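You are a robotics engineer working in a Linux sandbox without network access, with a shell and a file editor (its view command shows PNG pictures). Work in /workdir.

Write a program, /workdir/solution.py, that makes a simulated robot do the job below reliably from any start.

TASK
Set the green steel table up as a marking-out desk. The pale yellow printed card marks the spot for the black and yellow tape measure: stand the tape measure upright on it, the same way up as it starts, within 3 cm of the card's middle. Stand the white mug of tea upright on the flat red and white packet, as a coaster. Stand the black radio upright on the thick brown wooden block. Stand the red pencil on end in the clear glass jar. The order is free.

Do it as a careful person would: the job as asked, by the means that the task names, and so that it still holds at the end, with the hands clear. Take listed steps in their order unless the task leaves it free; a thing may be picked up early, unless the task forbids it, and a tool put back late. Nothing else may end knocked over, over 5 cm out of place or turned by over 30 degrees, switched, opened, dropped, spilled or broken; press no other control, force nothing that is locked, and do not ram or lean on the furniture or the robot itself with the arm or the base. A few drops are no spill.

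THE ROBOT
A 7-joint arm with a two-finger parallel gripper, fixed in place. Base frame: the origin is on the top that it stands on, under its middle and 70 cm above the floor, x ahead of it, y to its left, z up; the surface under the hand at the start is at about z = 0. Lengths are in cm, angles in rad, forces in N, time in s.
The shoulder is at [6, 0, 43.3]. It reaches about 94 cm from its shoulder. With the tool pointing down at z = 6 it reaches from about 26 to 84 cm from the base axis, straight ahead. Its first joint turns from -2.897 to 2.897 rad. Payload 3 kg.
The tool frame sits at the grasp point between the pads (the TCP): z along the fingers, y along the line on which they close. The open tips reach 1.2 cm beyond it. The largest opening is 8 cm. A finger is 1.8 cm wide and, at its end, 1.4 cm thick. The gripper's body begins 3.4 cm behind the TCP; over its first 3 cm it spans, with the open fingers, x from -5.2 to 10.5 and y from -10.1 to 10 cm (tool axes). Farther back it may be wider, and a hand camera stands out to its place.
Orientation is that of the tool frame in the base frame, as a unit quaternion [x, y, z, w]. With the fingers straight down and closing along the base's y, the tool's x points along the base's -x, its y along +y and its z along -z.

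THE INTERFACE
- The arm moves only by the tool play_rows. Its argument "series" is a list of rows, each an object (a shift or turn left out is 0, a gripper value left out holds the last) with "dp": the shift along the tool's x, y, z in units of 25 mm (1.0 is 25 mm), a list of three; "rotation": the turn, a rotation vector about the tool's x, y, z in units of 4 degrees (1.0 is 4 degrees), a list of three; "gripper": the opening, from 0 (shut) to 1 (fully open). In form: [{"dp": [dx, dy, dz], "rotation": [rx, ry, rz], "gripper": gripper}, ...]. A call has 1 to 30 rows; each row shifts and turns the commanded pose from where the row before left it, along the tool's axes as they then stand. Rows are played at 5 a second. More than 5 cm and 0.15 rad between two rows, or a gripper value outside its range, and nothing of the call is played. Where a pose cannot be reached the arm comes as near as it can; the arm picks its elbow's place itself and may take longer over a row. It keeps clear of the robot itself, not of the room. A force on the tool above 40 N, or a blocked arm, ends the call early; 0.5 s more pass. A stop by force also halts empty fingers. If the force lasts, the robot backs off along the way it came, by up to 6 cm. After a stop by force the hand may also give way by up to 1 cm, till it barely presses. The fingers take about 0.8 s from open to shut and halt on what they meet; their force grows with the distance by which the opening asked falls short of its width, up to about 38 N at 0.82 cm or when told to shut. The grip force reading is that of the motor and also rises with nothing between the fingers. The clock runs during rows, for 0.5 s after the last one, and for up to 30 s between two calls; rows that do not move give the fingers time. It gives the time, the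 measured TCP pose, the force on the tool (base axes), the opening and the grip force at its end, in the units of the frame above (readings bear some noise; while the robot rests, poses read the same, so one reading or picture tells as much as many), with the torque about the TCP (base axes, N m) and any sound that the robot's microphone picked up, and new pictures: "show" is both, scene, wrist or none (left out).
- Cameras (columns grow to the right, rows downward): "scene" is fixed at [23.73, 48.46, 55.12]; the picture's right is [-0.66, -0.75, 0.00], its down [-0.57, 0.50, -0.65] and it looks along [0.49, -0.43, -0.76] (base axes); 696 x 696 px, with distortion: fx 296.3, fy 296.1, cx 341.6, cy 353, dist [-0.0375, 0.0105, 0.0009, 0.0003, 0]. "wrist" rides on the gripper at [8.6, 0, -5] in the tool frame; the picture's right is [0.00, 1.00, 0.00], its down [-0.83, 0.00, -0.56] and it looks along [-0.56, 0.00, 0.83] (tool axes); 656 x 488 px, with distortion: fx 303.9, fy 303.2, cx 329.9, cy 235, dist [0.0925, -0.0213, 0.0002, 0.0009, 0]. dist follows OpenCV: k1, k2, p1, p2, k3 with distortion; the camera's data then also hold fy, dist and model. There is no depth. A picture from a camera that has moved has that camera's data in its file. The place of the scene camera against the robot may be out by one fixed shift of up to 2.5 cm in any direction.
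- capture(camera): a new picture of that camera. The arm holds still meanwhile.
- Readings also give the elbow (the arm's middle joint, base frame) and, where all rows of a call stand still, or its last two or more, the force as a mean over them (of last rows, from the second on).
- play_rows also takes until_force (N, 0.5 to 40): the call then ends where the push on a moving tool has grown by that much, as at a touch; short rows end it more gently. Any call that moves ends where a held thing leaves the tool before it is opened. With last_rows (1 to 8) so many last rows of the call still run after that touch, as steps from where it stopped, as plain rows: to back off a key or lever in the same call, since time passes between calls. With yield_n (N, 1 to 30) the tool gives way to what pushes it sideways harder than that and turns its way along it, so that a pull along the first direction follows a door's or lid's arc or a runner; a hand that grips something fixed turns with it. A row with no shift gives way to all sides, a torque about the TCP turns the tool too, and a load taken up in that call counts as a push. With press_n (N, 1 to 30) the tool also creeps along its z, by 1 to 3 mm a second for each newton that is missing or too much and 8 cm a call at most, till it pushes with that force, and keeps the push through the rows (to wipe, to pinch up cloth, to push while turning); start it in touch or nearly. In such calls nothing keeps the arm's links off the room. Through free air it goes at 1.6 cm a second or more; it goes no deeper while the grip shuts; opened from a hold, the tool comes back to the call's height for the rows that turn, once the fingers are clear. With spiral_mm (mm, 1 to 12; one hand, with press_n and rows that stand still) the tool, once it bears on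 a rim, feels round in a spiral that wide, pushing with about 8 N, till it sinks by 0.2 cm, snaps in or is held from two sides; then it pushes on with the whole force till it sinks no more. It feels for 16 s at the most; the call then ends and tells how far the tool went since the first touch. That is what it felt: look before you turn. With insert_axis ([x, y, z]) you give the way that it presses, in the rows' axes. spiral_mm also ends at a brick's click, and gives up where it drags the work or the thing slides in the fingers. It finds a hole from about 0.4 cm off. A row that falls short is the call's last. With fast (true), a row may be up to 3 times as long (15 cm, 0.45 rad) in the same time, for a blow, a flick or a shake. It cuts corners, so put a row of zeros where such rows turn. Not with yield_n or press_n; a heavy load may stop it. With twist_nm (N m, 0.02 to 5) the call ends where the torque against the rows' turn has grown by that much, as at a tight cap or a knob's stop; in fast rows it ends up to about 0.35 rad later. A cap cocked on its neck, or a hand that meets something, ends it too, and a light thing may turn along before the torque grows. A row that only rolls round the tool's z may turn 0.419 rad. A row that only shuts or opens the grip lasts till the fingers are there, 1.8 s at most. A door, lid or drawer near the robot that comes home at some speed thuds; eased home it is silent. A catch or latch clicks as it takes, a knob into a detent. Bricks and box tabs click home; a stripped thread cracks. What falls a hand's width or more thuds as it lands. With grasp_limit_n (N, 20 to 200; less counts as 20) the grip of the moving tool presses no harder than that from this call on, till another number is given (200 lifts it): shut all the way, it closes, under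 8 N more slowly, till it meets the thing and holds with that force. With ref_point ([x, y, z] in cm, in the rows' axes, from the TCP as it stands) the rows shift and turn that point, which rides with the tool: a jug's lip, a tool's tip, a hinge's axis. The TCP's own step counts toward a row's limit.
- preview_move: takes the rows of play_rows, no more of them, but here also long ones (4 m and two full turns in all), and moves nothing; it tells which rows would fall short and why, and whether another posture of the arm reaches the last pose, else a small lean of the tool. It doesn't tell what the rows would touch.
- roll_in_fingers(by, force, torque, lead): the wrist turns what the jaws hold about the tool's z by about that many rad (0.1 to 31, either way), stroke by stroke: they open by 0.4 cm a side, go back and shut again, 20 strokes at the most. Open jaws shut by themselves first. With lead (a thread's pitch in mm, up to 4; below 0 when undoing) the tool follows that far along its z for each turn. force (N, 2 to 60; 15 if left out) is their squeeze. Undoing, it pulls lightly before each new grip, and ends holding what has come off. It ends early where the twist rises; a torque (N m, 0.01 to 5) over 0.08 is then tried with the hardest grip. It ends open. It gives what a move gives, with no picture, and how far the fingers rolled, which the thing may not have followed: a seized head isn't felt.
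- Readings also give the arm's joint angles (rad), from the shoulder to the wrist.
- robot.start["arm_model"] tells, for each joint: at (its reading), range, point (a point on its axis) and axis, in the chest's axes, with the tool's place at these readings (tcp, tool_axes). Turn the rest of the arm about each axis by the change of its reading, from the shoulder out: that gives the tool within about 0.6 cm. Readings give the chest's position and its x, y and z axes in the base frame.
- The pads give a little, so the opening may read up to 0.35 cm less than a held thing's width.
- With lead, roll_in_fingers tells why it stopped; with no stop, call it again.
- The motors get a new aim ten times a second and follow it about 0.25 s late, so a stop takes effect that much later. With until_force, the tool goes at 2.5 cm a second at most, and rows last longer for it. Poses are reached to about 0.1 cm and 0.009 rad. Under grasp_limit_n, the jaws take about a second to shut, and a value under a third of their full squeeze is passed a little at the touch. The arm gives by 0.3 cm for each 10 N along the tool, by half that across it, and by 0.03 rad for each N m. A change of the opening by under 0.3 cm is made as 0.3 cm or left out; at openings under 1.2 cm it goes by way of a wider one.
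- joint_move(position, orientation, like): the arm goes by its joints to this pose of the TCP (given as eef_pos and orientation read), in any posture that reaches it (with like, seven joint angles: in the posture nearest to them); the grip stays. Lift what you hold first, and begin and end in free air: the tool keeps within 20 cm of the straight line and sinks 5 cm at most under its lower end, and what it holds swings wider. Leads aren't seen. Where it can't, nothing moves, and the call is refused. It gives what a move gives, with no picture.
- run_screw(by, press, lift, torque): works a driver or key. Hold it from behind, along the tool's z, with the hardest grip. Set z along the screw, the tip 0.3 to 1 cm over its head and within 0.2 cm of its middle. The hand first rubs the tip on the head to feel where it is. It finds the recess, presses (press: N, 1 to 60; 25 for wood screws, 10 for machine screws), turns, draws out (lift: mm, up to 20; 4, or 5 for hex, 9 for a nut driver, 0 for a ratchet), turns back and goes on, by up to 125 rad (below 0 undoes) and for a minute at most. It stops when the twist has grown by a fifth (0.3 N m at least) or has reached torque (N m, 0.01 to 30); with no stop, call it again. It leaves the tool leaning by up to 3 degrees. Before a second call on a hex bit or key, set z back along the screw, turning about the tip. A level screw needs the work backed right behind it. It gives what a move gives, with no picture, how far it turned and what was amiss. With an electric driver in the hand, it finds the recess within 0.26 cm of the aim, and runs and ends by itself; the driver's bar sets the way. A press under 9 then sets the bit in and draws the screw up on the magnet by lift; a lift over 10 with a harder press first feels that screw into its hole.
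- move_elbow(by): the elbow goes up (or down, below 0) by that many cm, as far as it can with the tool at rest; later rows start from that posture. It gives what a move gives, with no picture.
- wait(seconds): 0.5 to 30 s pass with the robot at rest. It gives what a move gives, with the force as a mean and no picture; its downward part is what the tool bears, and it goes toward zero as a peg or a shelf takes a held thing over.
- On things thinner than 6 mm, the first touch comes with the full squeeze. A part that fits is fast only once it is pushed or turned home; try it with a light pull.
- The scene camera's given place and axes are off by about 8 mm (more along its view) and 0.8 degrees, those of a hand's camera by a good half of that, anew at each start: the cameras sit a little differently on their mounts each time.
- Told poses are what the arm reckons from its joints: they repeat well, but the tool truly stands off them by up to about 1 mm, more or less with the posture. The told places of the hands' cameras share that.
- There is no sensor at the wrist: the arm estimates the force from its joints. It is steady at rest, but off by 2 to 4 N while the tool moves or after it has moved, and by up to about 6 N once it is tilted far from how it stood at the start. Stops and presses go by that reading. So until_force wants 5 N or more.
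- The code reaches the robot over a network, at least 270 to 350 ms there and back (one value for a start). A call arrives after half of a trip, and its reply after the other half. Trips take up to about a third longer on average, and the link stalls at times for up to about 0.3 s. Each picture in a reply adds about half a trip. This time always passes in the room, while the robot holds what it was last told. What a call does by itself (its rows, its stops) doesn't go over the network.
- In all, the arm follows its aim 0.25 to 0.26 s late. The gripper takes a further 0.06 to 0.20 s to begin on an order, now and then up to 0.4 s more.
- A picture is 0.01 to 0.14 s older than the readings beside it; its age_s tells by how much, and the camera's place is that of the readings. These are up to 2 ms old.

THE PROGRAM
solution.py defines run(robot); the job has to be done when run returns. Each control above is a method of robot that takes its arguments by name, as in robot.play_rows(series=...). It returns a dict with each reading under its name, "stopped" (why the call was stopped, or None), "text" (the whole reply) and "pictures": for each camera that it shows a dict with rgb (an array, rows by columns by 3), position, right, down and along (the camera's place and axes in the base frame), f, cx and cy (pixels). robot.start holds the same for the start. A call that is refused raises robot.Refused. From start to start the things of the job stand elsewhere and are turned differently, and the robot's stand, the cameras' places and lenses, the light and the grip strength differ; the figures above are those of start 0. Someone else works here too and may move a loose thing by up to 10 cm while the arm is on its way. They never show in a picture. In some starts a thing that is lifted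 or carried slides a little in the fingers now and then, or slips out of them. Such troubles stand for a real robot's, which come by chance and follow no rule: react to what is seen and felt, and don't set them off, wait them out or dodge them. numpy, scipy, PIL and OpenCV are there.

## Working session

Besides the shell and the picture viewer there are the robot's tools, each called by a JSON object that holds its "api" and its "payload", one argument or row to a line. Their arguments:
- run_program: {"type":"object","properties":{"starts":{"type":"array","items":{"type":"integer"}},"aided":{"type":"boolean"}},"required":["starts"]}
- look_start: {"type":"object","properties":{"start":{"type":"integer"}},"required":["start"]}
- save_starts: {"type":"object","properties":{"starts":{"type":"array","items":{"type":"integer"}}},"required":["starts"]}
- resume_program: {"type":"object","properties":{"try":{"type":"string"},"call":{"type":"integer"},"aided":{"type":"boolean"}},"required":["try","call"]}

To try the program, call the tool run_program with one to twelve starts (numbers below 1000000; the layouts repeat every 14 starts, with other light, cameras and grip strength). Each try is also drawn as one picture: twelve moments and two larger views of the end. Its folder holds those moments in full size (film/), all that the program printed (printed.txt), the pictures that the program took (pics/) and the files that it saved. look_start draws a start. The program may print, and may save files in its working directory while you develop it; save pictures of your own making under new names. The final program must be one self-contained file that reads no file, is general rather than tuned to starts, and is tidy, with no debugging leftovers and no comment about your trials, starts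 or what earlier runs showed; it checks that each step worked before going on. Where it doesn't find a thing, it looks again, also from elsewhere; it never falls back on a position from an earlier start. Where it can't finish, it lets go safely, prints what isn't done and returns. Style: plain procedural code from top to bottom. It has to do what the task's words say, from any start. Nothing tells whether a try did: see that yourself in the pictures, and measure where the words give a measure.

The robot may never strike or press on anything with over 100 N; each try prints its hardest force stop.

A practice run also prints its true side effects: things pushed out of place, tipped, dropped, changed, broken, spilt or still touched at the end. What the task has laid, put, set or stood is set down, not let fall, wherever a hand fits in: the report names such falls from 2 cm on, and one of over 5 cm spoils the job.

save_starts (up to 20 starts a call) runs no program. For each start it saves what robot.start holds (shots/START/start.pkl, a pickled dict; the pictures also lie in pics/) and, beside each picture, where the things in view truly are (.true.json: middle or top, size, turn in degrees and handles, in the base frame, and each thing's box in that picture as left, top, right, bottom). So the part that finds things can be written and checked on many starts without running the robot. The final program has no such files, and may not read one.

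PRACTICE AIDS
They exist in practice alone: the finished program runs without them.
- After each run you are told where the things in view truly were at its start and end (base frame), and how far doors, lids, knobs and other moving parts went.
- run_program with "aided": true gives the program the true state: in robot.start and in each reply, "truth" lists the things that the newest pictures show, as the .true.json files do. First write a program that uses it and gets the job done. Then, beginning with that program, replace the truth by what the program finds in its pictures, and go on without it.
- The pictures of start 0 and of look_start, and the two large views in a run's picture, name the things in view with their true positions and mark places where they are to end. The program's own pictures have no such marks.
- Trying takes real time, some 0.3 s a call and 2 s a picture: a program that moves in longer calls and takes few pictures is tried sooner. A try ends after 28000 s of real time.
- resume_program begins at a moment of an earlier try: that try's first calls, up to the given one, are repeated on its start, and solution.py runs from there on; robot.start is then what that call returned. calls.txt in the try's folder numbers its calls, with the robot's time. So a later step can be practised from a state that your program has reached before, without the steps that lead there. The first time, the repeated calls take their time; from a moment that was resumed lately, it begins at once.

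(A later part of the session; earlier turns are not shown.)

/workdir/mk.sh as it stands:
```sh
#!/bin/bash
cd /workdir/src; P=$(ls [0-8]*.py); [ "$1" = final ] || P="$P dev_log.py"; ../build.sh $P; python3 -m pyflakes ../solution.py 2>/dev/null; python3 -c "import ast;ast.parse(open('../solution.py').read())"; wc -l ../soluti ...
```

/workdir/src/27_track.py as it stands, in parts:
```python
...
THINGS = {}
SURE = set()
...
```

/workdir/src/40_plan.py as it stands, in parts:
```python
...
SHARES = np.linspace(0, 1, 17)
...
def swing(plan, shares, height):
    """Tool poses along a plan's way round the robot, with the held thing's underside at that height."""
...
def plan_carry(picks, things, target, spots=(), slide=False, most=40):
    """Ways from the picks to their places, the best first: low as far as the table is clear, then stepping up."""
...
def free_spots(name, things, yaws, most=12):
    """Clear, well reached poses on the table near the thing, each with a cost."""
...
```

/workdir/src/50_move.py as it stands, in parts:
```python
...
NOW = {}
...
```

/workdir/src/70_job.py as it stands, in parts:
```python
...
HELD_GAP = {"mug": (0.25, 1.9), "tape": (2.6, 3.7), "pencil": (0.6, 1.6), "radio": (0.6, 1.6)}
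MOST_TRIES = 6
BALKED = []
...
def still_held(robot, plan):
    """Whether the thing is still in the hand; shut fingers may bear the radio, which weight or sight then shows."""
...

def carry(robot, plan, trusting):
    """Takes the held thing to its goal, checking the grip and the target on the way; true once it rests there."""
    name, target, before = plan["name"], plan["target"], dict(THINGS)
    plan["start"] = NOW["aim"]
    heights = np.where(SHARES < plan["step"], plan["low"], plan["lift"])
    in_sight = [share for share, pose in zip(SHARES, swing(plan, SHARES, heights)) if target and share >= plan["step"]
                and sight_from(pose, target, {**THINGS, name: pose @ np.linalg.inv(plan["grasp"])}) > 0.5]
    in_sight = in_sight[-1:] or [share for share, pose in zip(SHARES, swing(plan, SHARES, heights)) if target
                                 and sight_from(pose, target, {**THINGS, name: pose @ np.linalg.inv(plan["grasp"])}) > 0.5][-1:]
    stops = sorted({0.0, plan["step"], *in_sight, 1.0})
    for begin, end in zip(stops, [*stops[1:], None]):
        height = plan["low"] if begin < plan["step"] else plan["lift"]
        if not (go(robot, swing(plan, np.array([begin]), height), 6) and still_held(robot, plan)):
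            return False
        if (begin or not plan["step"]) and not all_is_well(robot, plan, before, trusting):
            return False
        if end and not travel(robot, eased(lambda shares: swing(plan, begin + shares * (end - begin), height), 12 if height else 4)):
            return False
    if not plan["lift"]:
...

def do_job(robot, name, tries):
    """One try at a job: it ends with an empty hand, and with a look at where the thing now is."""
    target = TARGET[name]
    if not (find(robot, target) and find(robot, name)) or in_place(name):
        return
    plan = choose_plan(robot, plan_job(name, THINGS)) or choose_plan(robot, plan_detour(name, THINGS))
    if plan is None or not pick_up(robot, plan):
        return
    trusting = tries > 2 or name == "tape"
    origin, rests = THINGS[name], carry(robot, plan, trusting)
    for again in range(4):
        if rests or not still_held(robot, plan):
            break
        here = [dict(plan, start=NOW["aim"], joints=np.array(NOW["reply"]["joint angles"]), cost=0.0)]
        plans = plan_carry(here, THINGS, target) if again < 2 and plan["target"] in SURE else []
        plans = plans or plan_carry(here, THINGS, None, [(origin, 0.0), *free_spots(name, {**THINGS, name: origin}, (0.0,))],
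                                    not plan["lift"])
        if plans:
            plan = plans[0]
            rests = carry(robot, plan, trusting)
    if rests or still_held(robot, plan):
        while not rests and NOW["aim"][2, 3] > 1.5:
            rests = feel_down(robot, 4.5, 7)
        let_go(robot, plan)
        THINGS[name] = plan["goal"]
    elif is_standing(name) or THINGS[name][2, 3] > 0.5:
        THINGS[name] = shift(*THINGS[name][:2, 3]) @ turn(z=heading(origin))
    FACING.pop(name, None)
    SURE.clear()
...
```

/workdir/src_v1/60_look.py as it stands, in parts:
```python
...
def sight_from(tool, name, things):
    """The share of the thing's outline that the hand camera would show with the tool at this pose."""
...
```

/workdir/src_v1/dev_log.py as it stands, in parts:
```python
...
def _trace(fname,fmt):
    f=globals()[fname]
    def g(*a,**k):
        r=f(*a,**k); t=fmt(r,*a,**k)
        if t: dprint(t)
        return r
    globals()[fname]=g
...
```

```bash
cd /workdir && cat src/20_camera.py src/50_move.py src/60_look.py src/dev_log.py tplan.py rep.py lib.py
```

```text
# ---------------------------------------------------------------------------
# Pictures, and how the cameras truly sit on their mounts
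# ---------------------------------------------------------------------------

MOUNT = {"wrist": np.zeros(6), "scene": np.zeros(6)}
TABLE = {"wrist": np.array([4.8, 0.07, 0.3, 1.0]), "scene": np.array([4.8, 0.07, 0.3, 1.0])}

# The map of the table: its first corner, its number of cells and their size.
CORNER, CELLS, CELL = np.array([-20.0, -105.0]), (540, 840), 0.25


def camera_pose(view, mount=None):
    mount = MOUNT[view["camera"]] if mount is None else mount
    return view["pose"] @ shift(*mount[:3]) @ turn(*mount[3:])


def projection(view):
    return view["lens"] @ np.linalg.inv(camera_pose(view))[:3]


def project(matrix, points):
    """Pixels and depths of points."""
    seen = points @ matrix[:, :3].T + matrix[:, 3]
    return seen[..., :2] / np.maximum(seen[..., 2:], 1.0), seen[..., 2]


def paint(image, matrix, points, value, margin=0):
    """Fills the outline of the convex body round the points."""
    pixels, depth = project(matrix, points)
    if (depth > 1).sum() > 2:
        outline = cv2.convexHull(np.round(pixels[depth > 1] * 8).astype(np.int32))
        cv2.fillConvexPoly(image, outline, value, shift=3)
        if margin:
            cv2.polylines(image, [outline], True, value, 2 * margin, shift=3)


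def robot_bodies(reply, camera):
    """Convex bodies that cover the parts of the robot that the camera may see."""
    tool, gap = tool_pose(reply), reply["finger_gap"]
    finger = [lattice((-0.95, 0.95), (gap / 2, gap / 2 + 1.5), (1.2, -1.5)),
              np.vstack([lattice((-1, 1), (gap / 2, gap / 2 + 1.9), (-1.0,)),
                         lattice((-1.2, 1.2), (gap / 2, gap / 2 + 3.6), (-3.6,))])]
    bodies = [apply(tool, part * (1, side, 1)) for part in finger for side in (1, -1)]
    if camera == "scene":
        joints = np.array([reply["joint angles"]], float)
        middles, radii = arm_balls(joints)
        middles, radii = [*middles[0], ARM["shoulder"], (6, 0, 10)], [*radii, 11, 10]
        ball = np.vstack([ring(np.cos(angle), np.sin(angle), 10) for angle in np.linspace(-1.3, 1.3, 5)])
        balls = [middle + 1.2 * size * ball for middle, size in zip(middles, radii)]
        bodies += [np.vstack(pair) for pair in zip(balls, balls[1:])] + [apply(tool, PALM * (1.15, 1.15, 1))]
    return bodies


def read_view(camera, reply):
    """A picture without distortion, in log colours (lightness, redness, yellowness) relative to the table's."""
    picture = reply["pictures"][camera]
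    lens = np.array([[picture["f"], 0, picture["cx"]], [0, picture.get("fy", picture["f"]), picture["cy"]], [0, 0, 1]])
    pose = shift(*picture["position"])
    pose[:3, :3] = Rotation.from_matrix(np.array([picture["right"], picture["down"], picture["along"]]).T).as_matrix()
    rgb = np.asarray(picture["rgb"], np.float32)
    maps = cv2.initUndistortRectifyMap(lens, np.array(picture.get("dist", np.zeros(5)), float), None, lens,
                                       rgb.shape[1::-1], cv2.CV_32FC1)
    level = np.log(cv2.remap(cv2.GaussianBlur(rgb, (0, 0), 0.6), *maps, cv2.INTER_LINEAR) + 8)
    colour = level @ np.float32([[1 / 3, 1, 0.5], [1 / 3, -1, 0.5], [1 / 3, 0, -1]])
    free = cv2.erode(cv2.remap(np.ones(rgb.shape[:2], np.uint8), *maps, cv2.INTER_NEAREST), np.ones((3, 3)))
    view = dict(camera=camera, lens=lens, pose=pose, tool=tool_pose(reply), free=free)
    for body in robot_bodies(reply, camera):
        paint(free, projection(view), body, 0, 4)
    view["table"] = np.zeros_like(free)
    paint(view["table"], projection(view), table_points(), 1)
    samples = colour[::4, ::4][(free & view["table"])[::4, ::4] > 0]
    view["colour"] = colour - table_colour(camera, samples, pose[2, 3]).astype(np.float32)
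    return view


def table_colour(camera, samples, height):
    """The table's colour in a picture: its hue is a mean over all pictures, its lightness follows the exposure."""
    known = TABLE[camera]
    colour, hue_spread = known[:3], 0.05 if known[3] > 1 else 0.09
    for _ in range(8):
        weight = np.exp(-0.5 * (((samples - colour) / (0.2, hue_spread, hue_spread)) ** 2).sum(1))
        colour = (weight @ samples + 10 * known[:3]) / (weight.sum() + 10)
    area = weight.sum() * (height / 80) ** 2
    TABLE[camera] = np.append(np.average([known[:3], colour], 0, (known[3], area)), known[3] + area)
    return np.append(colour[0], TABLE[camera][1:3])


def table_points():
    """Points all over the table top, as far as it is known."""
    outline = TABLE["outline"]
    edge = np.vstack([np.linspace(a, b, 12) for a, b in zip(outline, np.roll(outline, 1, 0))])
    middle = outline.mean(0)
    return np.pad(np.vstack([middle + share * (edge - middle) for share in (1, 0.7, 0.4)]), ((0, 0), (0, 1)))


def table_cells(margin):
    """The table top on the map at half its resolution, widened by the margin."""
    cells = np.zeros((CELLS[0] // 2, CELLS[1] // 2), np.uint8)
    corners = ((TABLE["outline"] - CORNER)[:, ::-1] / (2 * CELL)).astype(np.int32)
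    cv2.fillConvexPoly(cells, corners, 1)
    cv2.polylines(cells, [corners], True, int(margin > 0), int(abs(margin) / CELL))
    return cells


def outline_table(views):
    """Widens the table's outline to the paint that the views show."""
    paint_seen = sum(from_above(view, bare_table(view).astype(np.float32), step=4) * (sharpness(view, 4) > 1)
                     for view in views)
    seen = sum(from_above(view, view["free"].astype(np.float32), step=4) * (sharpness(view, 4) > 1) for view in views)
    painted = cv2.morphologyEx((paint_seen > 0.5 * seen + 0.2).astype(np.uint8), cv2.MORPH_OPEN, np.ones((5, 5)))
    count, parts, stats, _ = cv2.connectedComponentsWithStats(painted)
    if count > 1:
        cells = np.argwhere(parts == 1 + stats[1:, cv2.CC_STAT_AREA].argmax())
        TABLE["outline"] = cv2.convexHull(cell_places(4 * cells).astype(np.float32))[:, 0].astype(float)


def cell_places(cells):
    return CORNER + CELL * np.asarray(cells, float)


def from_above(view, image, height=0.0, step=1):
    """The image as it falls on the level plane at the given height, in the map's cells (rows x, columns y)."""
    cell = CELL * step
    plane = np.array([[0, cell, CORNER[0]], [cell, 0, CORNER[1]], [0, 0, height], [0, 0, 1]])
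    matrix, size = projection(view) @ plane, (CELLS[1] // step, CELLS[0] // step)
    flat = cv2.warpPerspective(image, matrix, size, flags=cv2.INTER_LINEAR | cv2.WARP_INVERSE_MAP)
    flat[matrix[2, 0] * np.arange(size[0]) + matrix[2, 1] * np.arange(size[1])[:, None] + matrix[2, 2] < 2] = 0
    return flat


def sharpness(view, step=1):
    """For each cell of the map, about how many pixels the view spends on a centimetre there."""
    eye = camera_pose(view)[:3, 3]
    x, y = (CORNER[k] + CELL * step * np.arange(CELLS[k] // step, dtype=np.float32) - eye[k] for k in (0, 1))
    return (view["lens"][0, 0] * eye[2] / (x[:, None] ** 2 + y ** 2 + eye[2] ** 2)).astype(np.float32)


def bare_table(view):
    """Where the picture shows the table's paint."""
    alike = ((view["colour"] / np.float32([0.16, 0.07, 0.055])) ** 2).sum(2) < 7
    return cv2.medianBlur((alike & (view["free"] > 0)).astype(np.uint8), 5)


def blotches(view):
    """The fine pattern of the table's paint from above, and where it is seen."""
    seen = from_above(view, cv2.erode(bare_table(view), np.ones((5, 5))).astype(np.float32)) > 0.99
    seen = (seen & (sharpness(view) > 1.7)).astype(np.float32)
    flat = from_above(view, view["colour"] @ np.float32([0.5, 1, 0])) * seen
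    fine, coarse = (cv2.GaussianBlur(flat, (0, 0), size) / (cv2.GaussianBlur(seen, (0, 0), size) + 1e-3)
                    for size in (1, 6))
    return (fine - coarse) * seen, seen


def match_blotches(first, second, search, half=14):
    """Pairs of places at which two views show the same patch of the table."""
    both = cv2.blur(first[1] * second[1], (2 * half + 1, 2 * half + 1), borderType=cv2.BORDER_CONSTANT)
    wide, pairs = half + search, []
    for i, j in np.argwhere(both[wide:-wide:half, wide:-wide:half] > 0.97) * half + wide:
        fit = cv2.matchTemplate(second[0][i - wide:i + wide + 1, j - wide:j + wide + 1],
                                first[0][i - half:i + half + 1, j - half:j + half + 1], cv2.TM_CCOEFF_NORMED)
        a, b = np.unravel_index(fit.argmax(), fit.shape)
        if fit[a, b] > 0.72 and 0 < a < 2 * search and 0 < b < 2 * search:
            finer = [(low - high) / (2 * (low + high - 2 * top) - 1e-9)
                     for low, top, high in (fit[a - 1:a + 2, b], fit[a, b - 1:b + 2])]
            pairs.append([(i, j), (i + a - search + finer[0], j + b - search + finer[1])])
    return cell_places(np.reshape(pairs, (-1, 2, 2)))


def calibrate(views):
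    """Corrects the cameras' mounts so that all views agree on the blotches of the table's paint."""
    for search in (18, 8):
        flats, poses, links = [blotches(view) for view in views], [camera_pose(view) for view in views], []
        for i, j in combinations(range(len(views)), 2):
            if "wrist" in (views[i]["camera"], views[j]["camera"]):
                places = np.pad(match_blotches(flats[i], flats[j], search), ((0, 0), (0, 0), (0, 1)))
                links.append([(k, apply(np.linalg.inv(poses[k]), places[:, side])) for side, k in enumerate((i, j))])

        def mismatch(mounts):
            mount = {"wrist": mounts[:6], "scene": mounts[6:]}
            eyes = [camera_pose(view, mount[view["camera"]]) for view in views]
            errors = [mounts * np.repeat([0.1, 5, 0.03, 2], 3)]
            for link in links:
                rays = [(eyes[k][:3, 3], directions @ eyes[k][:3, :3].T) for k, directions in link]
                first, second = (eye[:2] - ray[:, :2] * eye[2] / ray[:, 2:] for eye, ray in rays)
                errors.append((first - second).ravel())
            return np.concatenate(errors)

        best = least_squares(mismatch, np.concatenate([MOUNT["wrist"], MOUNT["scene"]]), loss="cauchy",
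                             f_scale=search / 60, x_scale=np.repeat([1, 0.02, 1, 0.02], 3)).x
        MOUNT["wrist"], MOUNT["scene"] = best[:6], best[6:]
# ---------------------------------------------------------------------------
# Moving
# ---------------------------------------------------------------------------

NOW = {}


def tool_pose(reply):
    pose = shift(*reply["eef_pos"])
    pose[:3, :3] = Rotation.from_quat(reply["orientation"]).as_matrix()
    return pose


def take_note(reply, aim):
    """Keeps a reply and the pose from which the next rows start; true if the tool is where it was sent."""
    tool = tool_pose(reply)
    arrived = not reply["stopped"] and near(tool, aim, 1.0, 0.08)
    NOW.update(reply=reply, tool=tool, aim=aim if arrived else tool)
    return arrived


def rows_through(poses, start):
    rows = []
    for before, pose in zip([start, *poses], poses):
        rows.append({"dp": ((pose[:3, 3] - before[:3, 3]) @ before[:3, :3] / 2.5).tolist(),
                     "rotation": (np.degrees(rotation_between(before, pose)) / 4).tolist()})
    return rows


def play(robot, poses, gap=None, **options):
    """Moves the tool through the poses; true if it came to the last one without a stop."""
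    rows = rows_through(poses, NOW["aim"])
    if gap is not None:
        rows[0]["gripper"] = float(np.clip(gap / 8, 0, 1))
    try:
        reply = robot.play_rows(series=rows, **options)
    except robot.Refused:
        return False
    return take_note(reply, poses[-1])


def eased(path, speed):
    """Pieces of a path, given as a function of its share, each beginning and ending at rest."""
    poses = path(np.linspace(0, 1, 9))
    length = np.linalg.norm(np.diff(poses[:, :3, 3], axis=0), axis=1).max() * 8
    angle = np.linalg.norm(rotation_between(poses[:-1], poses[1:]), axis=1).max() * 8
    rows = 1.6 * max(length, 33 * angle) / (0.2 * speed)
    count = int(rows // 27) + 1
    steps = np.arange(1, int(rows / count) + 3) / (int(rows / count) + 2)
    return [path((piece + (1 - np.cos(np.pi * steps)) / 2) / count) for piece in range(count)]


def straight(corners, speed):
    return [piece for a, b in zip(corners, corners[1:]) if not np.allclose(a, b, atol=0.003)
            for piece in eased(lambda shares: line(a, b, shares), speed)]


def travel(robot, pieces, gap=None, **options):
    """Plays the pieces of a way in few calls; true if the tool came to its end."""
    calls = []
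    for piece in pieces:
        if not calls or len(calls[-1]) + len(piece) > 30:
            calls.append([])
        calls[-1] += list(piece)
    return all(play(robot, poses, gap, **options) for poses in calls)


def go(robot, corners, speed=22.0, gap=None, **options):
    return travel(robot, straight([NOW["aim"], *corners], speed), gap, **options)


def in_reach(robot, poses):
    """Asks the robot whether it can pass through the poses from where it is."""
    try:
        return "short" not in robot.preview_move(series=rows_through(poses, NOW["aim"]))["text"]
    except robot.Refused:
        return False


def jump(robot, pose, joints, splits=2):
    """Goes by the joints to a pose high over the table, in a posture like the given one; in stages if need be."""
    try:
        reply = robot.joint_move(position=pose[:3, 3].tolist(), like=[float(angle) for angle in joints],
                                 orientation=Rotation.from_matrix(pose[:3, :3]).as_quat().tolist())
    except robot.Refused:
        half = (joints + NOW["reply"]["joint angles"]) / 2
        return (splits > 0 and jump(robot, station(forward(half[None])[0][0]), half, splits - 1)
                and jump(robot, pose, joints, splits - 1))
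    return take_note(reply, pose)


def rise(robot):
    """Takes the empty hand up to its station."""
    return NOW["tool"][2, 3] > STATION_HEIGHT - 3 or go(robot, way_out(NOW["aim"])[1:])


def feel_down(robot, depth, force):
    """Lowers the tool gently by at most depth; true if it met something."""
    count = min(30, int(np.ceil(depth / 0.15)))
    play(robot, line(NOW["aim"], raised(NOW["aim"], -depth), np.arange(1, count + 1) / count), until_force=force)
    return bool(NOW["reply"]["stopped"])


def set_gap(robot, gap):
    play(robot, [NOW["aim"]] * 3, gap)
    return NOW["reply"]["finger_gap"]
# ---------------------------------------------------------------------------
# Looking round
# ---------------------------------------------------------------------------

def take_views(robot, show="both"):
    play(robot, [NOW["aim"]], show=show)
    views = {camera: read_view(camera, NOW["reply"]) for camera in NOW["reply"].get("pictures") or ()}
    NOW["view"] = views.get("wrist", NOW.get("view"))
    return list(views.values())


def look(robot, focus, show="both", held=None):
    """Takes pictures and follows all things in them, the one in focus closely; gives the views."""
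    views = take_views(robot, show)
    for name in [name for name in THINGS if name not in (focus, held)]:
        track(name, views, closely=False)
    if focus:
        track(focus, views)
    return views


def sight_from(tool, name, things):
    """The share of the thing's outline that the hand camera would show with the tool at this pose."""
    last = NOW["view"]
    view = dict(last, pose=tool @ np.linalg.inv(last["tool"]) @ last["pose"])
    points, _ = outline(projection(view), apply(things[name], BODY[name]))
    free = unhidden(view, name, things, things[name][2, 3])
    return evidence(view, free, free, points[None]).sum() / 64 if len(points) else 0.0


def lookouts(name, place, count):
    """Poses high over the table from which the hand camera would see the thing at that place, from different sides."""
    poses = np.array([shift(*place[:2, 3]) @ turn(z=azimuth(place) + yaw) @ shift(-back) @ DOWN @ turn(y=0.2)
                      for yaw, back in product(degrees(-120, 120, 30), (3, 20))])
    poses = station(poses)
    joints, reached = inverse(poses)
    eyes = apply(poses, [(8.6, 0, -5)])[:, 0]
    cost = (strain(joints) + np.linalg.norm(eyes - place[:3, 3], axis=1) / 15
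            + 0.2 * np.abs(joints - NOW["reply"]["joint angles"]).max(1)
            - 5 * np.array([sight_from(pose, name, {**THINGS, name: place}) for pose in poses]))
    chosen = []
    for i in np.argsort(cost):
        if reached[i] and len(chosen) < count and all(np.linalg.norm(eyes[i] - eyes[k]) > 16 for k in chosen):
            chosen.append(i)
    return [(poses[i], joints[i]) for i in chosen]


def on_table(point, margin):
    return cv2.pointPolygonTest(TABLE["outline"].astype(np.float32), [float(value) for value in point[:2]], True) > margin


def find(robot, name):
    """Makes sure where a thing is: looks at its last place from several sides, then all over the table."""
    last = THINGS.get(name, shift(55))
    spots = [shift(*spot) for spot in lattice(np.arange(5, 100, 27), np.arange(-81, 82, 27), (0,))
             if on_table(spot, -8) and 22 < radius(shift(*spot)) < 98]
    spots.sort(key=lambda spot: np.linalg.norm(spot[:2, 3] - last[:2, 3]))
    views = []
    for place, count in [(last, 3)] * (name in THINGS) + [(spot, 1) for spot in spots]:
        for pose, joints in lookouts(name, place, count) if name not in SURE else ():
            if name not in SURE and rise(robot) and jump(robot, pose, joints):
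                views = views[-3:] + look(robot, name, "wrist" if views else "both")
                if name not in SURE:
                    locate(name, views)
    return name in SURE


def survey(robot):
    """Sweeps the hand camera over the table, corrects the cameras' mounts, and finds the things and the clutter."""
    TABLE["outline"] = NOW["tool"][:2, 3] + ring(18, 0, 8)[:, :2]
    views = []
    for camera in ("wrist", "scene"):
        views.append(read_view(camera, robot.start))
        outline_table(views)
    NOW["view"] = views[0]
    go(robot, [raised(NOW["aim"], max(0.0, STATION_HEIGHT - NOW["aim"][2, 3]))], gap=8.0)
    bearings = [shift(*ARM["shoulder"][:2]) @ turn(z=angle) for angle in degrees(-72, 96, 24)]
    for count in range(len(bearings)):
        ahead = [k for k, bearing in enumerate(bearings) if any(on_table(point, -6) for point in apply(bearing, lattice((45, 60, 75), (0,), (0,))))]
        if not ahead:
            break
        side = 1 if count % 2 else -1
        pose = bearings.pop(ahead[0]) @ shift(42, 0, 48) @ turn(z=0.5 * side) @ DOWN @ turn(y=0.17 + 0.13 * side)
        if jump(robot, pose, inverse(pose[None])[0][0]):
            views += take_views(robot, "both" if count == 0 or len(ahead) == 1 else "wrist")
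            outline_table(views)
    calibrate(views)
    outline_table(views)
    for name in BODY:
        locate(name, views)
    for name in BODY:
        find(robot, name)
    map_clutter(views)
import pickle as _pk, time as _time, builtins as _b, traceback as _tb
_out=open('dev.txt','w')
def dprint(*a):
    _b.print(*a,file=_out,flush=True)
class _Log:
    def __init__(s, robot):
        s.r=robot; s.Refused=robot.Refused; s.start=robot.start; s.log=[('start',{},dict(robot.start))]; s.n=0
    def __getattr__(s,name):
        def call(**kw):
            s.n+=1
            try: r=getattr(s.r,name)(**kw)
            except s.Refused as e:
                dprint('   #%d'%s.n,name,'REFUSED',str(e)[:200]); raise
            c=dict(r)
            if c.get('pictures'): c['pictures']={k:dict({a:b for a,b in p.items() if a!='rgb'},png=cv2.imencode('.png',p['rgb'])[1]) for k,p in c['pictures'].items()}
            c['things']=dict(THINGS); c['n']=s.n
            s.log.append((name,kw,c))
            if 'eef_pos' in r:
                extra=[l for l in r['text'].split('\n') if l.split(':')[0] not in('t','eef_pos','orientation','contact_force','torque','finger_gap','grip_force','joint angles','elbow','chest position','chest axes','mean force',"joints allow a turn about the tool's z of")]
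                dprint('   #%d'%s.n,name[:5],len(kw.get('series',[])),kw.get('show',''),'t%.0f'%r['t'],r['eef_pos'],'F',r['contact_force'],'gap',r['finger_gap'],'q',np.round(r['joint angles'],1).tolist(),*( [r['stopped'].split('; the comm')[0]] if r['stopped'] else []),*[e[:160] for e in extra if not r['stopped'] or r['stopped'] not in e])
            elif name=='preview_move' and 'every row' not in r['text']: dprint('   #%d'%s.n,name,r['text'][:300])
            return r
        return call
def _p(P): return '(%.1f %.1f %.1f y%.0f)'%(*P[:3,3],np.degrees(heading(P)))
def _trace(fname,fmt):
    f=globals()[fname]
    def g(*a,**k):
        r=f(*a,**k); t=fmt(r,*a,**k)
        if t: dprint(t)
        return r
    globals()[fname]=g
_track=track
def track(name,views,closely=True):
    old=THINGS.get(name); was=name in SURE
    f=fit(name,old,views,THINGS)[1:] if old is not None and not is_standing(name) else (0,0)
    _track(name,views,closely)
    if name in THINGS and (closely or was and name not in SURE or old is not THINGS[name]): dprint('  track%s %s %s q%.2f s%.2f %s'%('' if closely else '(side)',name,'sure' if name in SURE else 'UNSURE',*f,_p(THINGS[name])))
_trace('locate',lambda r,name,*a: '  LOCATE %s %s %s'%(name,r,_p(THINGS[name]) if r else '') if r or len(a)<2 else None)
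_trace('choose_plan',lambda p,*a: 'PLAN '+('NONE of %d'%len(a[1]) if p is None else '%s->%s c%.1f g%s ax%s lift%.0f place%s'%(p['name'],p['target'],p['cost'],p['grasp'][:3,3].round(1),p['grasp'][:3,2].round(2),p['lift'],_p(p['place']))))
_trace('pick_up',lambda r,robot,p: 'PICK %s %s'%(p['name'],r))
_trace('carry',lambda r,robot,p,t: 'CARRY %s->%s %s dz %.2f'%(p['name'],p['target'],r,NOW['tool'][2,3]-p['place'][2,3]))
_trace('still_held',lambda r,robot,p: None if r else 'LOST '+p['name'])
_trace('calibrate',lambda r,v: 'MOUNT %d %s'%(len(v),(np.r_[MOUNT['wrist'],MOUNT['scene']]*np.repeat([1,57.3,1,57.3],3)).round(2).tolist()))
_trace('do_job',lambda r,robot,name,tries: 'JOB %s try %d in_place %s cpu %.0f'%(name,tries,in_place(name),_time.process_time()))
_run=run
def run(robot):
    L=_Log(robot)
    try: _run(L)
    except Exception: dprint(_tb.format_exc()); raise
    finally: _pk.dump(L.log,open('log.pkl','wb')); _pk.dump((MOUNT,TABLE,THINGS),open('state.pkl','wb'))
from lib import *
def setup(s):
    """truth layout with a clutter map and outline from a similar run"""
    if os.path.exists(f'ds/table{s}.pkl'):
        st,tb=pickle.load(open(f'ds/table{s}.pkl','rb')); load_arm(st); TABLE.update(tb)
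    elif s in RUNS:
        L=load('004',s); reset(L[0]); R,V=survey_views(L); calibrate(V); THINGS.clear(); THINGS.update(dataset(s)[4]['T']); outline_table(V); map_clutter(V)
        st={k:v for k,v in L[0].items() if k!='pictures'}; pickle.dump((st,dict(TABLE)),open(f'ds/table{s}.pkl','wb'))
    else:
        st=pickle.load(open(f'shots/{s}/start.pkl','rb')); reset(st); V=[]
        for c in('wrist','scene'): V.append(read_view(c,st)); outline_table(V)
        THINGS.clear(); THINGS.update(layout(s)); map_clutter(V)
    T=layout(s)
    if s in RUNS: T=pickle.load(open(f'ds/T{s}.pkl','rb')) if os.path.exists(f'ds/T{s}.pkl') else dataset(s)[4]['T']; pickle.dump(T,open(f'ds/T{s}.pkl','wb'))
    return T
def desc(p):
    g=p['grasp']; return '%s c%.1f z%.1f ax%s lift%.1f step%.2f len%.0f bow%.0f'%(p['name'],p['cost'],g[2,3],g[:3,2].round(1),p['lift'],p['step'],p['length'],np.linalg.norm(p['bow']))+(' x%.1f off%s'%(g[0,3],(p['goal']-T0['block'])[:2,3]) if p['name']=='radio' else '')
if __name__=='__main__':
  for s in map(int,sys.argv[1:]):
    T=setup(s); T0=dict(T); t=time.time()
    todo=tuple(n for n in TARGET if TARGET[n] in T and n in T)
    c,order=plan_order(todo,T,{}); print(s,'%.0fs'%(time.time()-t),'cost %.1f'%c,end=': ')
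    for n in order:
        P=plan_job(n,T)
        if not P:
            P=plan_detour(n,T); print('DETOUR',desc(P[0]) if P else 'NONE '+n,end=' ')
            if not P: continue
            print((P[0]['goal']-T[n])[:2,3],end=' '); T[n]=P[0]['goal']; P=plan_job(n,T)
        print(desc(P[0]),end=' | '); T[n]=P[0]['goal']
    print(flush=True)
# compact report of dev.txt for a run
import sys,glob,re
for f in sorted(glob.glob(f'/workdir/runs/{sys.argv[1]}_start*/dev.txt'),key=lambda f:int(re.search(r'start(\d+)',f)[1])):
    if len(sys.argv)>2 and re.search(r'start(\d+)',f)[1] not in sys.argv[2:]: continue
    out=[]; surveyed=False
    for l in open(f):
        l=l.rstrip()
        if l.startswith('PLAN'): surveyed=True
        if l.startswith('   #'):
            if 'REFUSED' in l or 'preview' in l or ('stopped' in l and 'changed by as much' not in l) or 'short' in l: out.append('['+re.sub(r' q \[.*?\]','',l.strip())[:190]+']')
        elif l.startswith('PLAN'): out.append(' '.join(l.split()[1:3]) if 'NONE' not in l else l)
        elif l.startswith('JOB'): out.append('OK' if 'True' in l else 'FAIL'); out.append('|')
        elif l.startswith('PICK'): out+=['nopick'] if 'False' in l else []
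        elif l.startswith('CARRY'): out.append(('dz' if 'True' in l else 'NOCARRY dz')+l.split()[-1])
        elif l.startswith('  track'):
            if 'UNSURE' in l or 'side' in l: out.append('{'+l.strip()+'}')
        elif l.startswith('  LOCATE'):
            if 'False' in l: out.append('{'+l.strip()+'}')
        elif not l.startswith('MOUNT'): out.append(l)
    print(re.search(r'start(\d+)',f)[1],':',' '.join(out))
# loads the parts into one namespace (dev)
import time,pickle,os,sys,glob,json
from data import load
from devlib import truth_things,layout,NAMES
from mont import mont
for _f in sorted(glob.glob('/workdir/src/[0-8]*.py')): exec(compile(open(_f).read(),_f,'exec'))
def reset(start):
    load_arm(start); TABLE['outline']=np.array(start['eef_pos'][:2])+ring(18,0,8)[:,:2]
    MOUNT.update(wrist=np.zeros(6),scene=np.zeros(6)); TABLE.update(wrist=np.array([4.8,.07,.3,1.]),scene=np.array([4.8,.07,.3,1.]))
def show(view,table=(4.8,.0,.25)):
    c=view['colour']+np.float32(table)
    M=np.linalg.inv(np.float32([[1 / 3, 1, 0.5], [1 / 3, -1, 0.5], [1 / 3, 0, -1]]))
    return np.ascontiguousarray(np.clip(np.exp(c@M)-8,0,255).astype(np.uint8)[...,::-1])
RUNS=(1,2,3,5,6,7,8,9,10,11,12,13)

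def survey_views(L):
    R=[r for r in L if r.get('pictures')]; V=[]
    for k,r in enumerate(R[:5]):
        for cam in ('wrist','scene') if k in (0,1,4) else ('wrist',):
            V.append(read_view(cam,r)); outline_table(V)
    return R,V
np.set_printoptions(suppress=True,linewidth=220,precision=2)
def dataset(s):
    D=pickle.load(open(f'/workdir/ds/{s}.pkl','rb')); MOUNT.update(wrist=D[0]['mount'][:6],scene=D[0]['mount'][6:]); TABLE['outline']=D[-1]['outline']
    for d in D: d['view']['colour']=d['view']['colour'].astype(np.float32)
    return D
def draw(view,T,im=None,col=(255,0,255),k=1):
    im=show(view) if im is None else im
    P=projection(view)
    if k!=1: im=cv2.resize(im,None,fx=k,fy=k,interpolation=cv2.INTER_CUBIC)
    for n,pose in T.items():
        for pts in [BODY[n]]+([PARTS[n]] if n in PARTS else []):
            px,d=project(P,apply(pose,pts))
            if (d>1).all(): cv2.polylines(im,[cv2.convexHull(np.round(((px+.5)*k-.5)*8).astype(np.int32))],True,col,1,cv2.LINE_AA,3)
    return im
def err(n,P,Q):
    per={'packet':90,'mug':360,'jar':1e-6}.get(n,180); a=np.degrees(heading(P)-heading(Q))
    return np.linalg.norm((P-Q)[:2,3]),abs((a+per/2)%per-per/2)
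```

```bash
cd /workdir && python3 - <<'E'
import re
p='src/70_job.py'; s=open(p).read()
s=s.replace('MOST_TRIES = 6','MOST_TRIES = 10')
a=s.index('def carry(robot'); b=s.index('    for begin, end in zip(stops')
s=s[:a]+'''def halts(plan):
    """The shares of the way at which the hand halts: its ends, its step up, and its last sight of the target."""
    name, target = plan["name"], plan["target"]
    poses = swing(plan, SHARES, np.where(SHARES < plan["step"], plan["low"], plan["lift"]))
    in_sight = [share for share, pose in zip(SHARES, poses)
                if target and sight_from(pose, target, {**THINGS, name: pose @ np.linalg.inv(plan["grasp"])}) > 0.5]
    return sorted({0.0, plan["step"], *in_sight[-1:], 1.0})


def carry(robot, plan, trusting):
    """Takes the held thing to its goal, checking the grip and the target on the way; true once it rests there."""
    name, target, before = plan["name"], plan["target"], dict(THINGS)
    plan["start"] = NOW["aim"]
    stops = halts(plan)
'''+s[b:]
a=s.index('def do_job(robot')
s=s[:a]+'''def plan_anew(plan, origin, onward):
    """A new way for the thing in the hand: on to its target if that is safe, else down onto a clear spot."""
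    name, target, loose = plan["name"], plan["target"], plan.get("loose")
    here = [dict(plan, start=NOW["aim"], joints=np.array(NOW["reply"]["joint angles"]), cost=0.0)]
    plans = plan_carry(here, THINGS, target) if onward and target in SURE else []
    if loose or not plans:
        spots = [(origin, 0.0), *free_spots(name, THINGS, (0.0,))]
        plans += plan_carry(here, THINGS, None, spots, not plan["lift"])
    if loose:
        plans.sort(key=lambda plan: plan["length"] - 12 * bool(plan["target"]))
    return plans[0] if plans else None


'''+s[a:]
a=s.index('        if rests or not still_held(robot, plan):\n            break'); b=s.index('    if rests or still_held(robot, plan):')
s=s[:a]+'''        new = None if rests or not still_held(robot, plan) else plan_anew(plan, origin, again < 2)
        if new:
            plan, rests = new, carry(robot, new, trusting)
'''+s[b:]
open(p,'w').write(s)
E
sed -n 60,175p src/70_job.py
```

```text
    held = NOW["reply"]["finger_gap"] > HELD_GAP[name][0] or name == "radio" and (
        NOW["unladen"] - NOW["reply"]["contact_force"][2] > 6 or fit(name, pose, take_views(robot, "wrist"), {})[1] > 0.5)
    if held:
        THINGS[name] = pose
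    return held


def all_is_well(robot, plan, before, trusting):
    """Looks whether the mug still sits in the fingers as it did, and whether the other things are where they were."""
    name, target = plan["name"], plan["target"]
    look(robot, target, held=name)
    slid = mug_slide(plan["grasp"], NOW["view"]) if name == "mug" and plan["lift"] else 0.0
    if slid > 0.7:
        plan.update(grasp=raised(plan["grasp"], slid), loose=True)
        return False
    return unchanged(before, name) and (not target or target in SURE or trusting)


def halts(plan):
    """The shares of the way at which the hand halts: its ends, its step up, and its last sight of the target."""
    name, target = plan["name"], plan["target"]
    poses = swing(plan, SHARES, np.where(SHARES < plan["step"], plan["low"], plan["lift"]))
    in_sight = [share for share, pose in zip(SHARES, poses)
                if target and sight_from(pose, target, {**THINGS, name: pose @ np.linalg.inv(plan["grasp"])}) > 0.5]
    return sorted({0.0, plan["step"], *in_sight[-1:], 1.0})


def carry(robot, plan, trusting):
    """Takes the held thing to its goal, checking the grip and the target on the way; true once it rests there."""
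    name, target, before = plan["name"], plan["target"], dict(THINGS)
    plan["start"] = NOW["aim"]
    stops = halts(plan)
    for begin, end in zip(stops, [*stops[1:], None]):
        height = plan["low"] if begin < plan["step"] else plan["lift"]
        if not (go(robot, swing(plan, np.array([begin]), height), 6) and still_held(robot, plan)):
            return False
        if (begin or not plan["step"]) and not all_is_well(robot, plan, before, trusting):
            return False
        if end and not travel(robot, eased(lambda shares: swing(plan, begin + shares * (end - begin), height), 12 if height else 4)):
            return False
    if not plan["lift"]:
        return True
    offset = shift(*(THINGS[target] - before[target])[:3, 3]) if target else np.eye(4)
    place, over = offset @ plan["place"], offset @ NOW["aim"]
    if not go(robot, [over, raised(place, min(2.2, over[2, 3] - place[2, 3]))], 8, until_force=8):
        return False
    if not (feel_down(robot, NOW["aim"][2, 3] - place[2, 3] + 1.3, 7) and still_held(robot, plan)):
        SURE.discard(target)
        return False
    if name == "radio" and NOW["aim"][2, 3] > place[2, 3]:
        feel_down(robot, NOW["aim"][2, 3] - place[2, 3] + 0.1, 10)
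    look(robot, target, held=name)
    return not target or near(before[target], THINGS[target], 1.5, 0.25) and (target in SURE or trusting)


def let_go(robot, plan):
    """Opens the fingers round a thing that rests on something."""
    name = plan["name"]
    if name == "radio":
        set_gap(robot, 1.9)
        go(robot, [raised(NOW["aim"], np.clip(plan["place"][2, 3] - NOW["aim"][2, 3], 0, 0.8))], 5)
    set_gap(robot, OPENING[name])
    go(robot, way_out(NOW["aim"])[1:2], 6, until_force=12)


def plan_anew(plan, origin, onward):
    """A new way for the thing in the hand: on to its target if that is safe, else down onto a clear spot."""
    name, target, loose = plan["name"], plan["target"], plan.get("loose")
    here = [dict(plan, start=NOW["aim"], joints=np.array(NOW["reply"]["joint angles"]), cost=0.0)]
    plans = plan_carry(here, THINGS, target) if onward and target in SURE else []
    if loose or not plans:
        spots = [(origin, 0.0), *free_spots(name, THINGS, (0.0,))]
        plans += plan_carry(here, THINGS, None, spots, not plan["lift"])
    if loose:
        plans.sort(key=lambda plan: plan["length"] - 12 * bool(plan["target"]))
    return plans[0] if plans else None


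def do_job(robot, name, tries):
    """One try at a job: it ends with an empty hand, and with a look at where the thing now is."""
    target = TARGET[name]
    if not (find(robot, target) and find(robot, name)) or in_place(name):
        return
    plan = choose_plan(robot, plan_job(name, THINGS)) or choose_plan(robot, plan_detour(name, THINGS))
    if plan is None or not pick_up(robot, plan):
        return
    trusting = tries > 2 or name == "tape"
    origin, rests = THINGS[name], carry(robot, plan, trusting)
    for again in range(4):
        new = None if rests or not still_held(robot, plan) else plan_anew(plan, origin, again < 2)
        if new:
            plan, rests = new, carry(robot, new, trusting)
    if rests or still_held(robot, plan):
        while not rests and NOW["aim"][2, 3] > 1.5:
            rests = feel_down(robot, 4.5, 7)
        let_go(robot, plan)
        THINGS[name] = plan["goal"]
    elif is_standing(name) or THINGS[name][2, 3] > 0.5:
        THINGS[name] = shift(*THINGS[name][:2, 3]) @ turn(z=heading(origin))
    FACING.pop(name, None)
    SURE.clear()
    find(robot, name)


def run(robot):
    load_arm(robot.start)
    take_note(robot.start, tool_pose(robot.start))
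    survey(robot)
    tries = dict.fromkeys(TARGET, 0)
    while True:
        todo = tuple(name for name in TARGET if name in THINGS and TARGET[name] in THINGS and tries[name] < MOST_TRIES)
        if all(in_place(name) for name in todo):
            todo = tuple(name for name in todo if find(robot, TARGET[name]) and find(robot, name))
        todo = tuple(name for name in todo if not in_place(name))
        if not todo:
            break
```

```bash
cd /workdir && export OMP_NUM_THREADS=1 OPENBLAS_NUM_THREADS=1; (python3 tplan.py 3 12 0 1 2 4 5 > o0.txt 2>&1 &) ; timeout 560 python3 tplan.py 6 7 8 9 10 11 13 > o1.txt 2>&1; sleep 20; cat o0.txt o1.txt
```

```text
3 42s cost 9.4: tape c0.8 z4.5 ax[ 0.3  0.  -1. ] lift2.2 step0.69 len26 bow0 | pencil c2.8 z1.5 ax[-0.3  0.  -1. ] lift11.0 step0.50 len12 bow0 | mug c1.7 z7.2 ax[-0.  0. -1.] lift4.6 step0.50 len23 bow0 | radio c4.1 z17.3 ax[ 0.1 -0.1 -1. ] lift8.1 step0.38 len38 bow0 x-0.0 off[0. 0.] | 
12 45s cost 13.2: mug c1.8 z7.2 ax[-0.  0. -1.] lift4.6 step0.19 len16 bow0 | tape c0.4 z4.5 ax[ 0.  0. -1.] lift2.2 step0.56 len25 bow0 | pencil c3.3 z1.4 ax[-0.1  0.  -1. ] lift11.0 step0.75 len28 bow0 | radio c7.8 z17.8 ax[ 0.2  0.3 -1. ] lift8.1 step0.69 len53 bow19 x-1.5 off[0. 0.] | 
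0 42s cost 9.2: pencil c3.9 z1.3 ax[-0.  0. -1.] lift11.0 step0.06 len22 bow0 | mug c1.7 z7.2 ax[ 0.  0. -1.] lift4.6 step0.31 len18 bow0 | tape c0.7 z4.5 ax[-0.3  0.  -1. ] lift2.2 step0.56 len25 bow0 | radio c3.0 z17.3 ax[ 0.1  0.1 -1. ] lift8.1 step0.06 len32 bow0 x0.0 off[0. 0.] | 
1 43s cost 7.5: tape c0.4 z4.5 ax[ 0.  0. -1.] lift2.2 step0.69 len32 bow0 | pencil c3.4 z1.5 ax[-0.3  0.  -1. ] lift11.0 step0.06 len16 bow0 | mug c1.9 z7.2 ax[ 0.  0. -1.] lift4.6 step0.81 len56 bow19 | radio c1.9 z17.0 ax[-0.  0. -1.] lift8.1 step0.38 len30 bow4 x0.0 off[0. 0.] | 
2 37s cost 14.2: mug c2.8 z7.6 ax[-0.2 -0.  -1. ] lift4.6 step0.50 len24 bow0 | tape c5.5 z4.0 ax[ 0.8 -0.  -0.6] lift2.2 step0.50 len22 bow0 | pencil c4.3 z1.5 ax[ 0.3 -0.  -1. ] lift11.0 step0.56 len18 bow4 | radio c1.6 z17.0 ax[ 0.  0. -1.] lift8.1 step0.69 len49 bow13 x0.0 off[0. 0.] | 
4 32s cost 44.7: DETOUR mug c6.3 z6.2 ax[-0.6  0.  -0.8] lift0.0 step1.00 len11 bow0 [-8.  8.] mug c2.7 z7.6 ax[-0.2  0.1 -1. ] lift4.6 step0.06 len15 bow0 | tape c0.4 z4.5 ax[ 0.  0. -1.] lift2.2 step0.50 len20 bow4 | radio c1.2 z17.0 ax[-0.  0. -1.] lift8.1 step0.25 len37 bow4 x0.0 off[0. 0.] | pencil c3.1 z1.5 ax[-0.3  0.  -0.9] lift11.0 step0.12 len17 bow0 | 
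5 32s cost 12.4: tape c0.4 z4.5 ax[-0.  0. -1.] lift2.2 step0.56 len25 bow0 | pencil c2.9 z1.5 ax[-0.3  0.  -0.9] lift11.0 step0.62 len22 bow4 | mug c3.4 z7.6 ax[-0.1  0.1 -1. ] lift4.6 step0.62 len31 bow0 | radio c5.7 z17.5 ax[ 0.1  0.2 -1. ] lift8.1 step0.06 len32 bow0 x0.0 off[ 0.  -1.5] | 
6 36s cost 12.4: pencil c5.1 z1.5 ax[ 0.3 -0.  -1. ] lift11.0 step0.06 len15 bow0 | mug c6.4 z8.3 ax[-0.4 -0.4 -0.9] lift4.6 step0.44 len23 bow0 | tape c0.3 z4.5 ax[ 0.  0. -1.] lift2.2 step0.69 len27 bow4 | radio c0.5 z17.0 ax[-0.  0. -1.] lift8.1 step0.31 len26 bow0 x0.0 off[0. 0.] | 
7 39s cost 11.3: mug c1.6 z7.2 ax[ 0. -0. -1.] lift4.6 step0.38 len17 bow0 | tape c1.1 z4.4 ax[-0.3  0.  -0.9] lift2.2 step0.88 len75 bow19 | radio c3.0 z17.3 ax[-0.1 -0.1 -1. ] lift8.1 step0.25 len38 bow0 x0.0 off[0. 0.] | pencil c5.7 z1.5 ax[ 0.3 -0.  -0.9] lift11.0 step0.50 len17 bow4 | 
8 44s cost 7.0: mug c2.2 z7.2 ax[-0. -0. -1.] lift4.6 step0.56 len27 bow4 | tape c0.4 z4.5 ax[ 0.  0. -1.] lift2.2 step0.31 len14 bow0 | pencil c3.1 z1.5 ax[-0.3  0.  -1. ] lift11.0 step0.06 len16 bow0 | radio c1.4 z17.0 ax[ 0.  0. -1.] lift8.1 step0.38 len30 bow4 x0.0 off[0. 0.] | 
9 49s cost 9.5: mug c4.3 z7.9 ax[-0.2  0.2 -0.9] lift4.6 step0.31 len17 bow0 | tape c0.3 z4.5 ax[ 0.  0. -1.] lift2.2 step0.00 len7 bow0 | pencil c3.3 z1.5 ax[-0.3  0.  -1. ] lift11.0 step0.62 len23 bow4 | radio c1.6 z17.0 ax[ 0.  0. -1.] lift10.5 step0.38 len34 bow4 x0.0 off[0. 0.] | 
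10 37s cost 8.6: mug c2.4 z7.2 ax[-0. -0. -1.] lift4.6 step0.19 len16 bow0 | tape c0.5 z4.5 ax[ 0.1  0.  -1. ] lift2.2 step0.62 len29 bow0 | pencil c4.6 z1.5 ax[ 0.3 -0.  -1. ] lift11.0 step0.44 len22 bow4 | radio c1.1 z17.0 ax[-0.  0. -1.] lift8.1 step0.12 len34 bow0 x0.0 off[0. 0.] | 
11 35s cost 10.5: tape c0.3 z4.5 ax[ 0.  0. -1.] lift2.2 step0.00 len6 bow0 | pencil c4.4 z1.4 ax[-0.1  0.  -1. ] lift11.0 step0.00 len13 bow0 | mug c2.6 z7.2 ax[ 0. -0. -1.] lift4.6 step0.44 len29 bow0 | radio c3.2 z17.1 ax[ 0.1 -0.  -1. ] lift8.1 step0.12 len30 bow0 x0.0 off[0. 0.] | 
13 39s cost 11.8: mug c5.6 z8.3 ax[-0.4  0.4 -0.9] lift4.6 step0.38 len19 bow0 | tape c0.4 z4.5 ax[ 0.  0. -1.] lift2.2 step0.00 len10 bow0 | pencil c3.1 z1.5 ax[-0.3  0.  -1. ] lift11.0 step0.75 len26 bow0 | radio c2.7 z17.1 ax[-0.1  0.  -1. ] lift8.1 step0.44 len41 bow4 x0.0 off[0. 0.] | 
```

```bash
cd /workdir && python3 - <<'E'
p='src/70_job.py'; s=open(p).read()
s=s.replace('''        new = None if rests or not still_held(robot, plan) else plan_anew(plan, origin, again < 2)
        if new:
            plan, rests = new, carry(robot, new, trusting)
''','''        new = not rests and still_held(robot, plan) and plan_anew(plan, origin, again < 2)
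        if not new:
            break
        plan, rests = new, carry(robot, new, trusting)
''')
open(p,'w').write(s)
p='src/dev_log.py'; s=open(p).read()
s=s.replace("_trace('still_held'","_trace('mug_slide',lambda r,*a: 'SLID %.1f'%r if r>0.35 else None)\n_trace('plan_anew',lambda p,*a: 'ANEW '+('none' if not p else '%s len%.0f'%(p['target'],p['length'])))\n_trace('still_held'")
open(p,'w').write(s)
E
./mk.sh
```

```text
1507 ../solution.py
```

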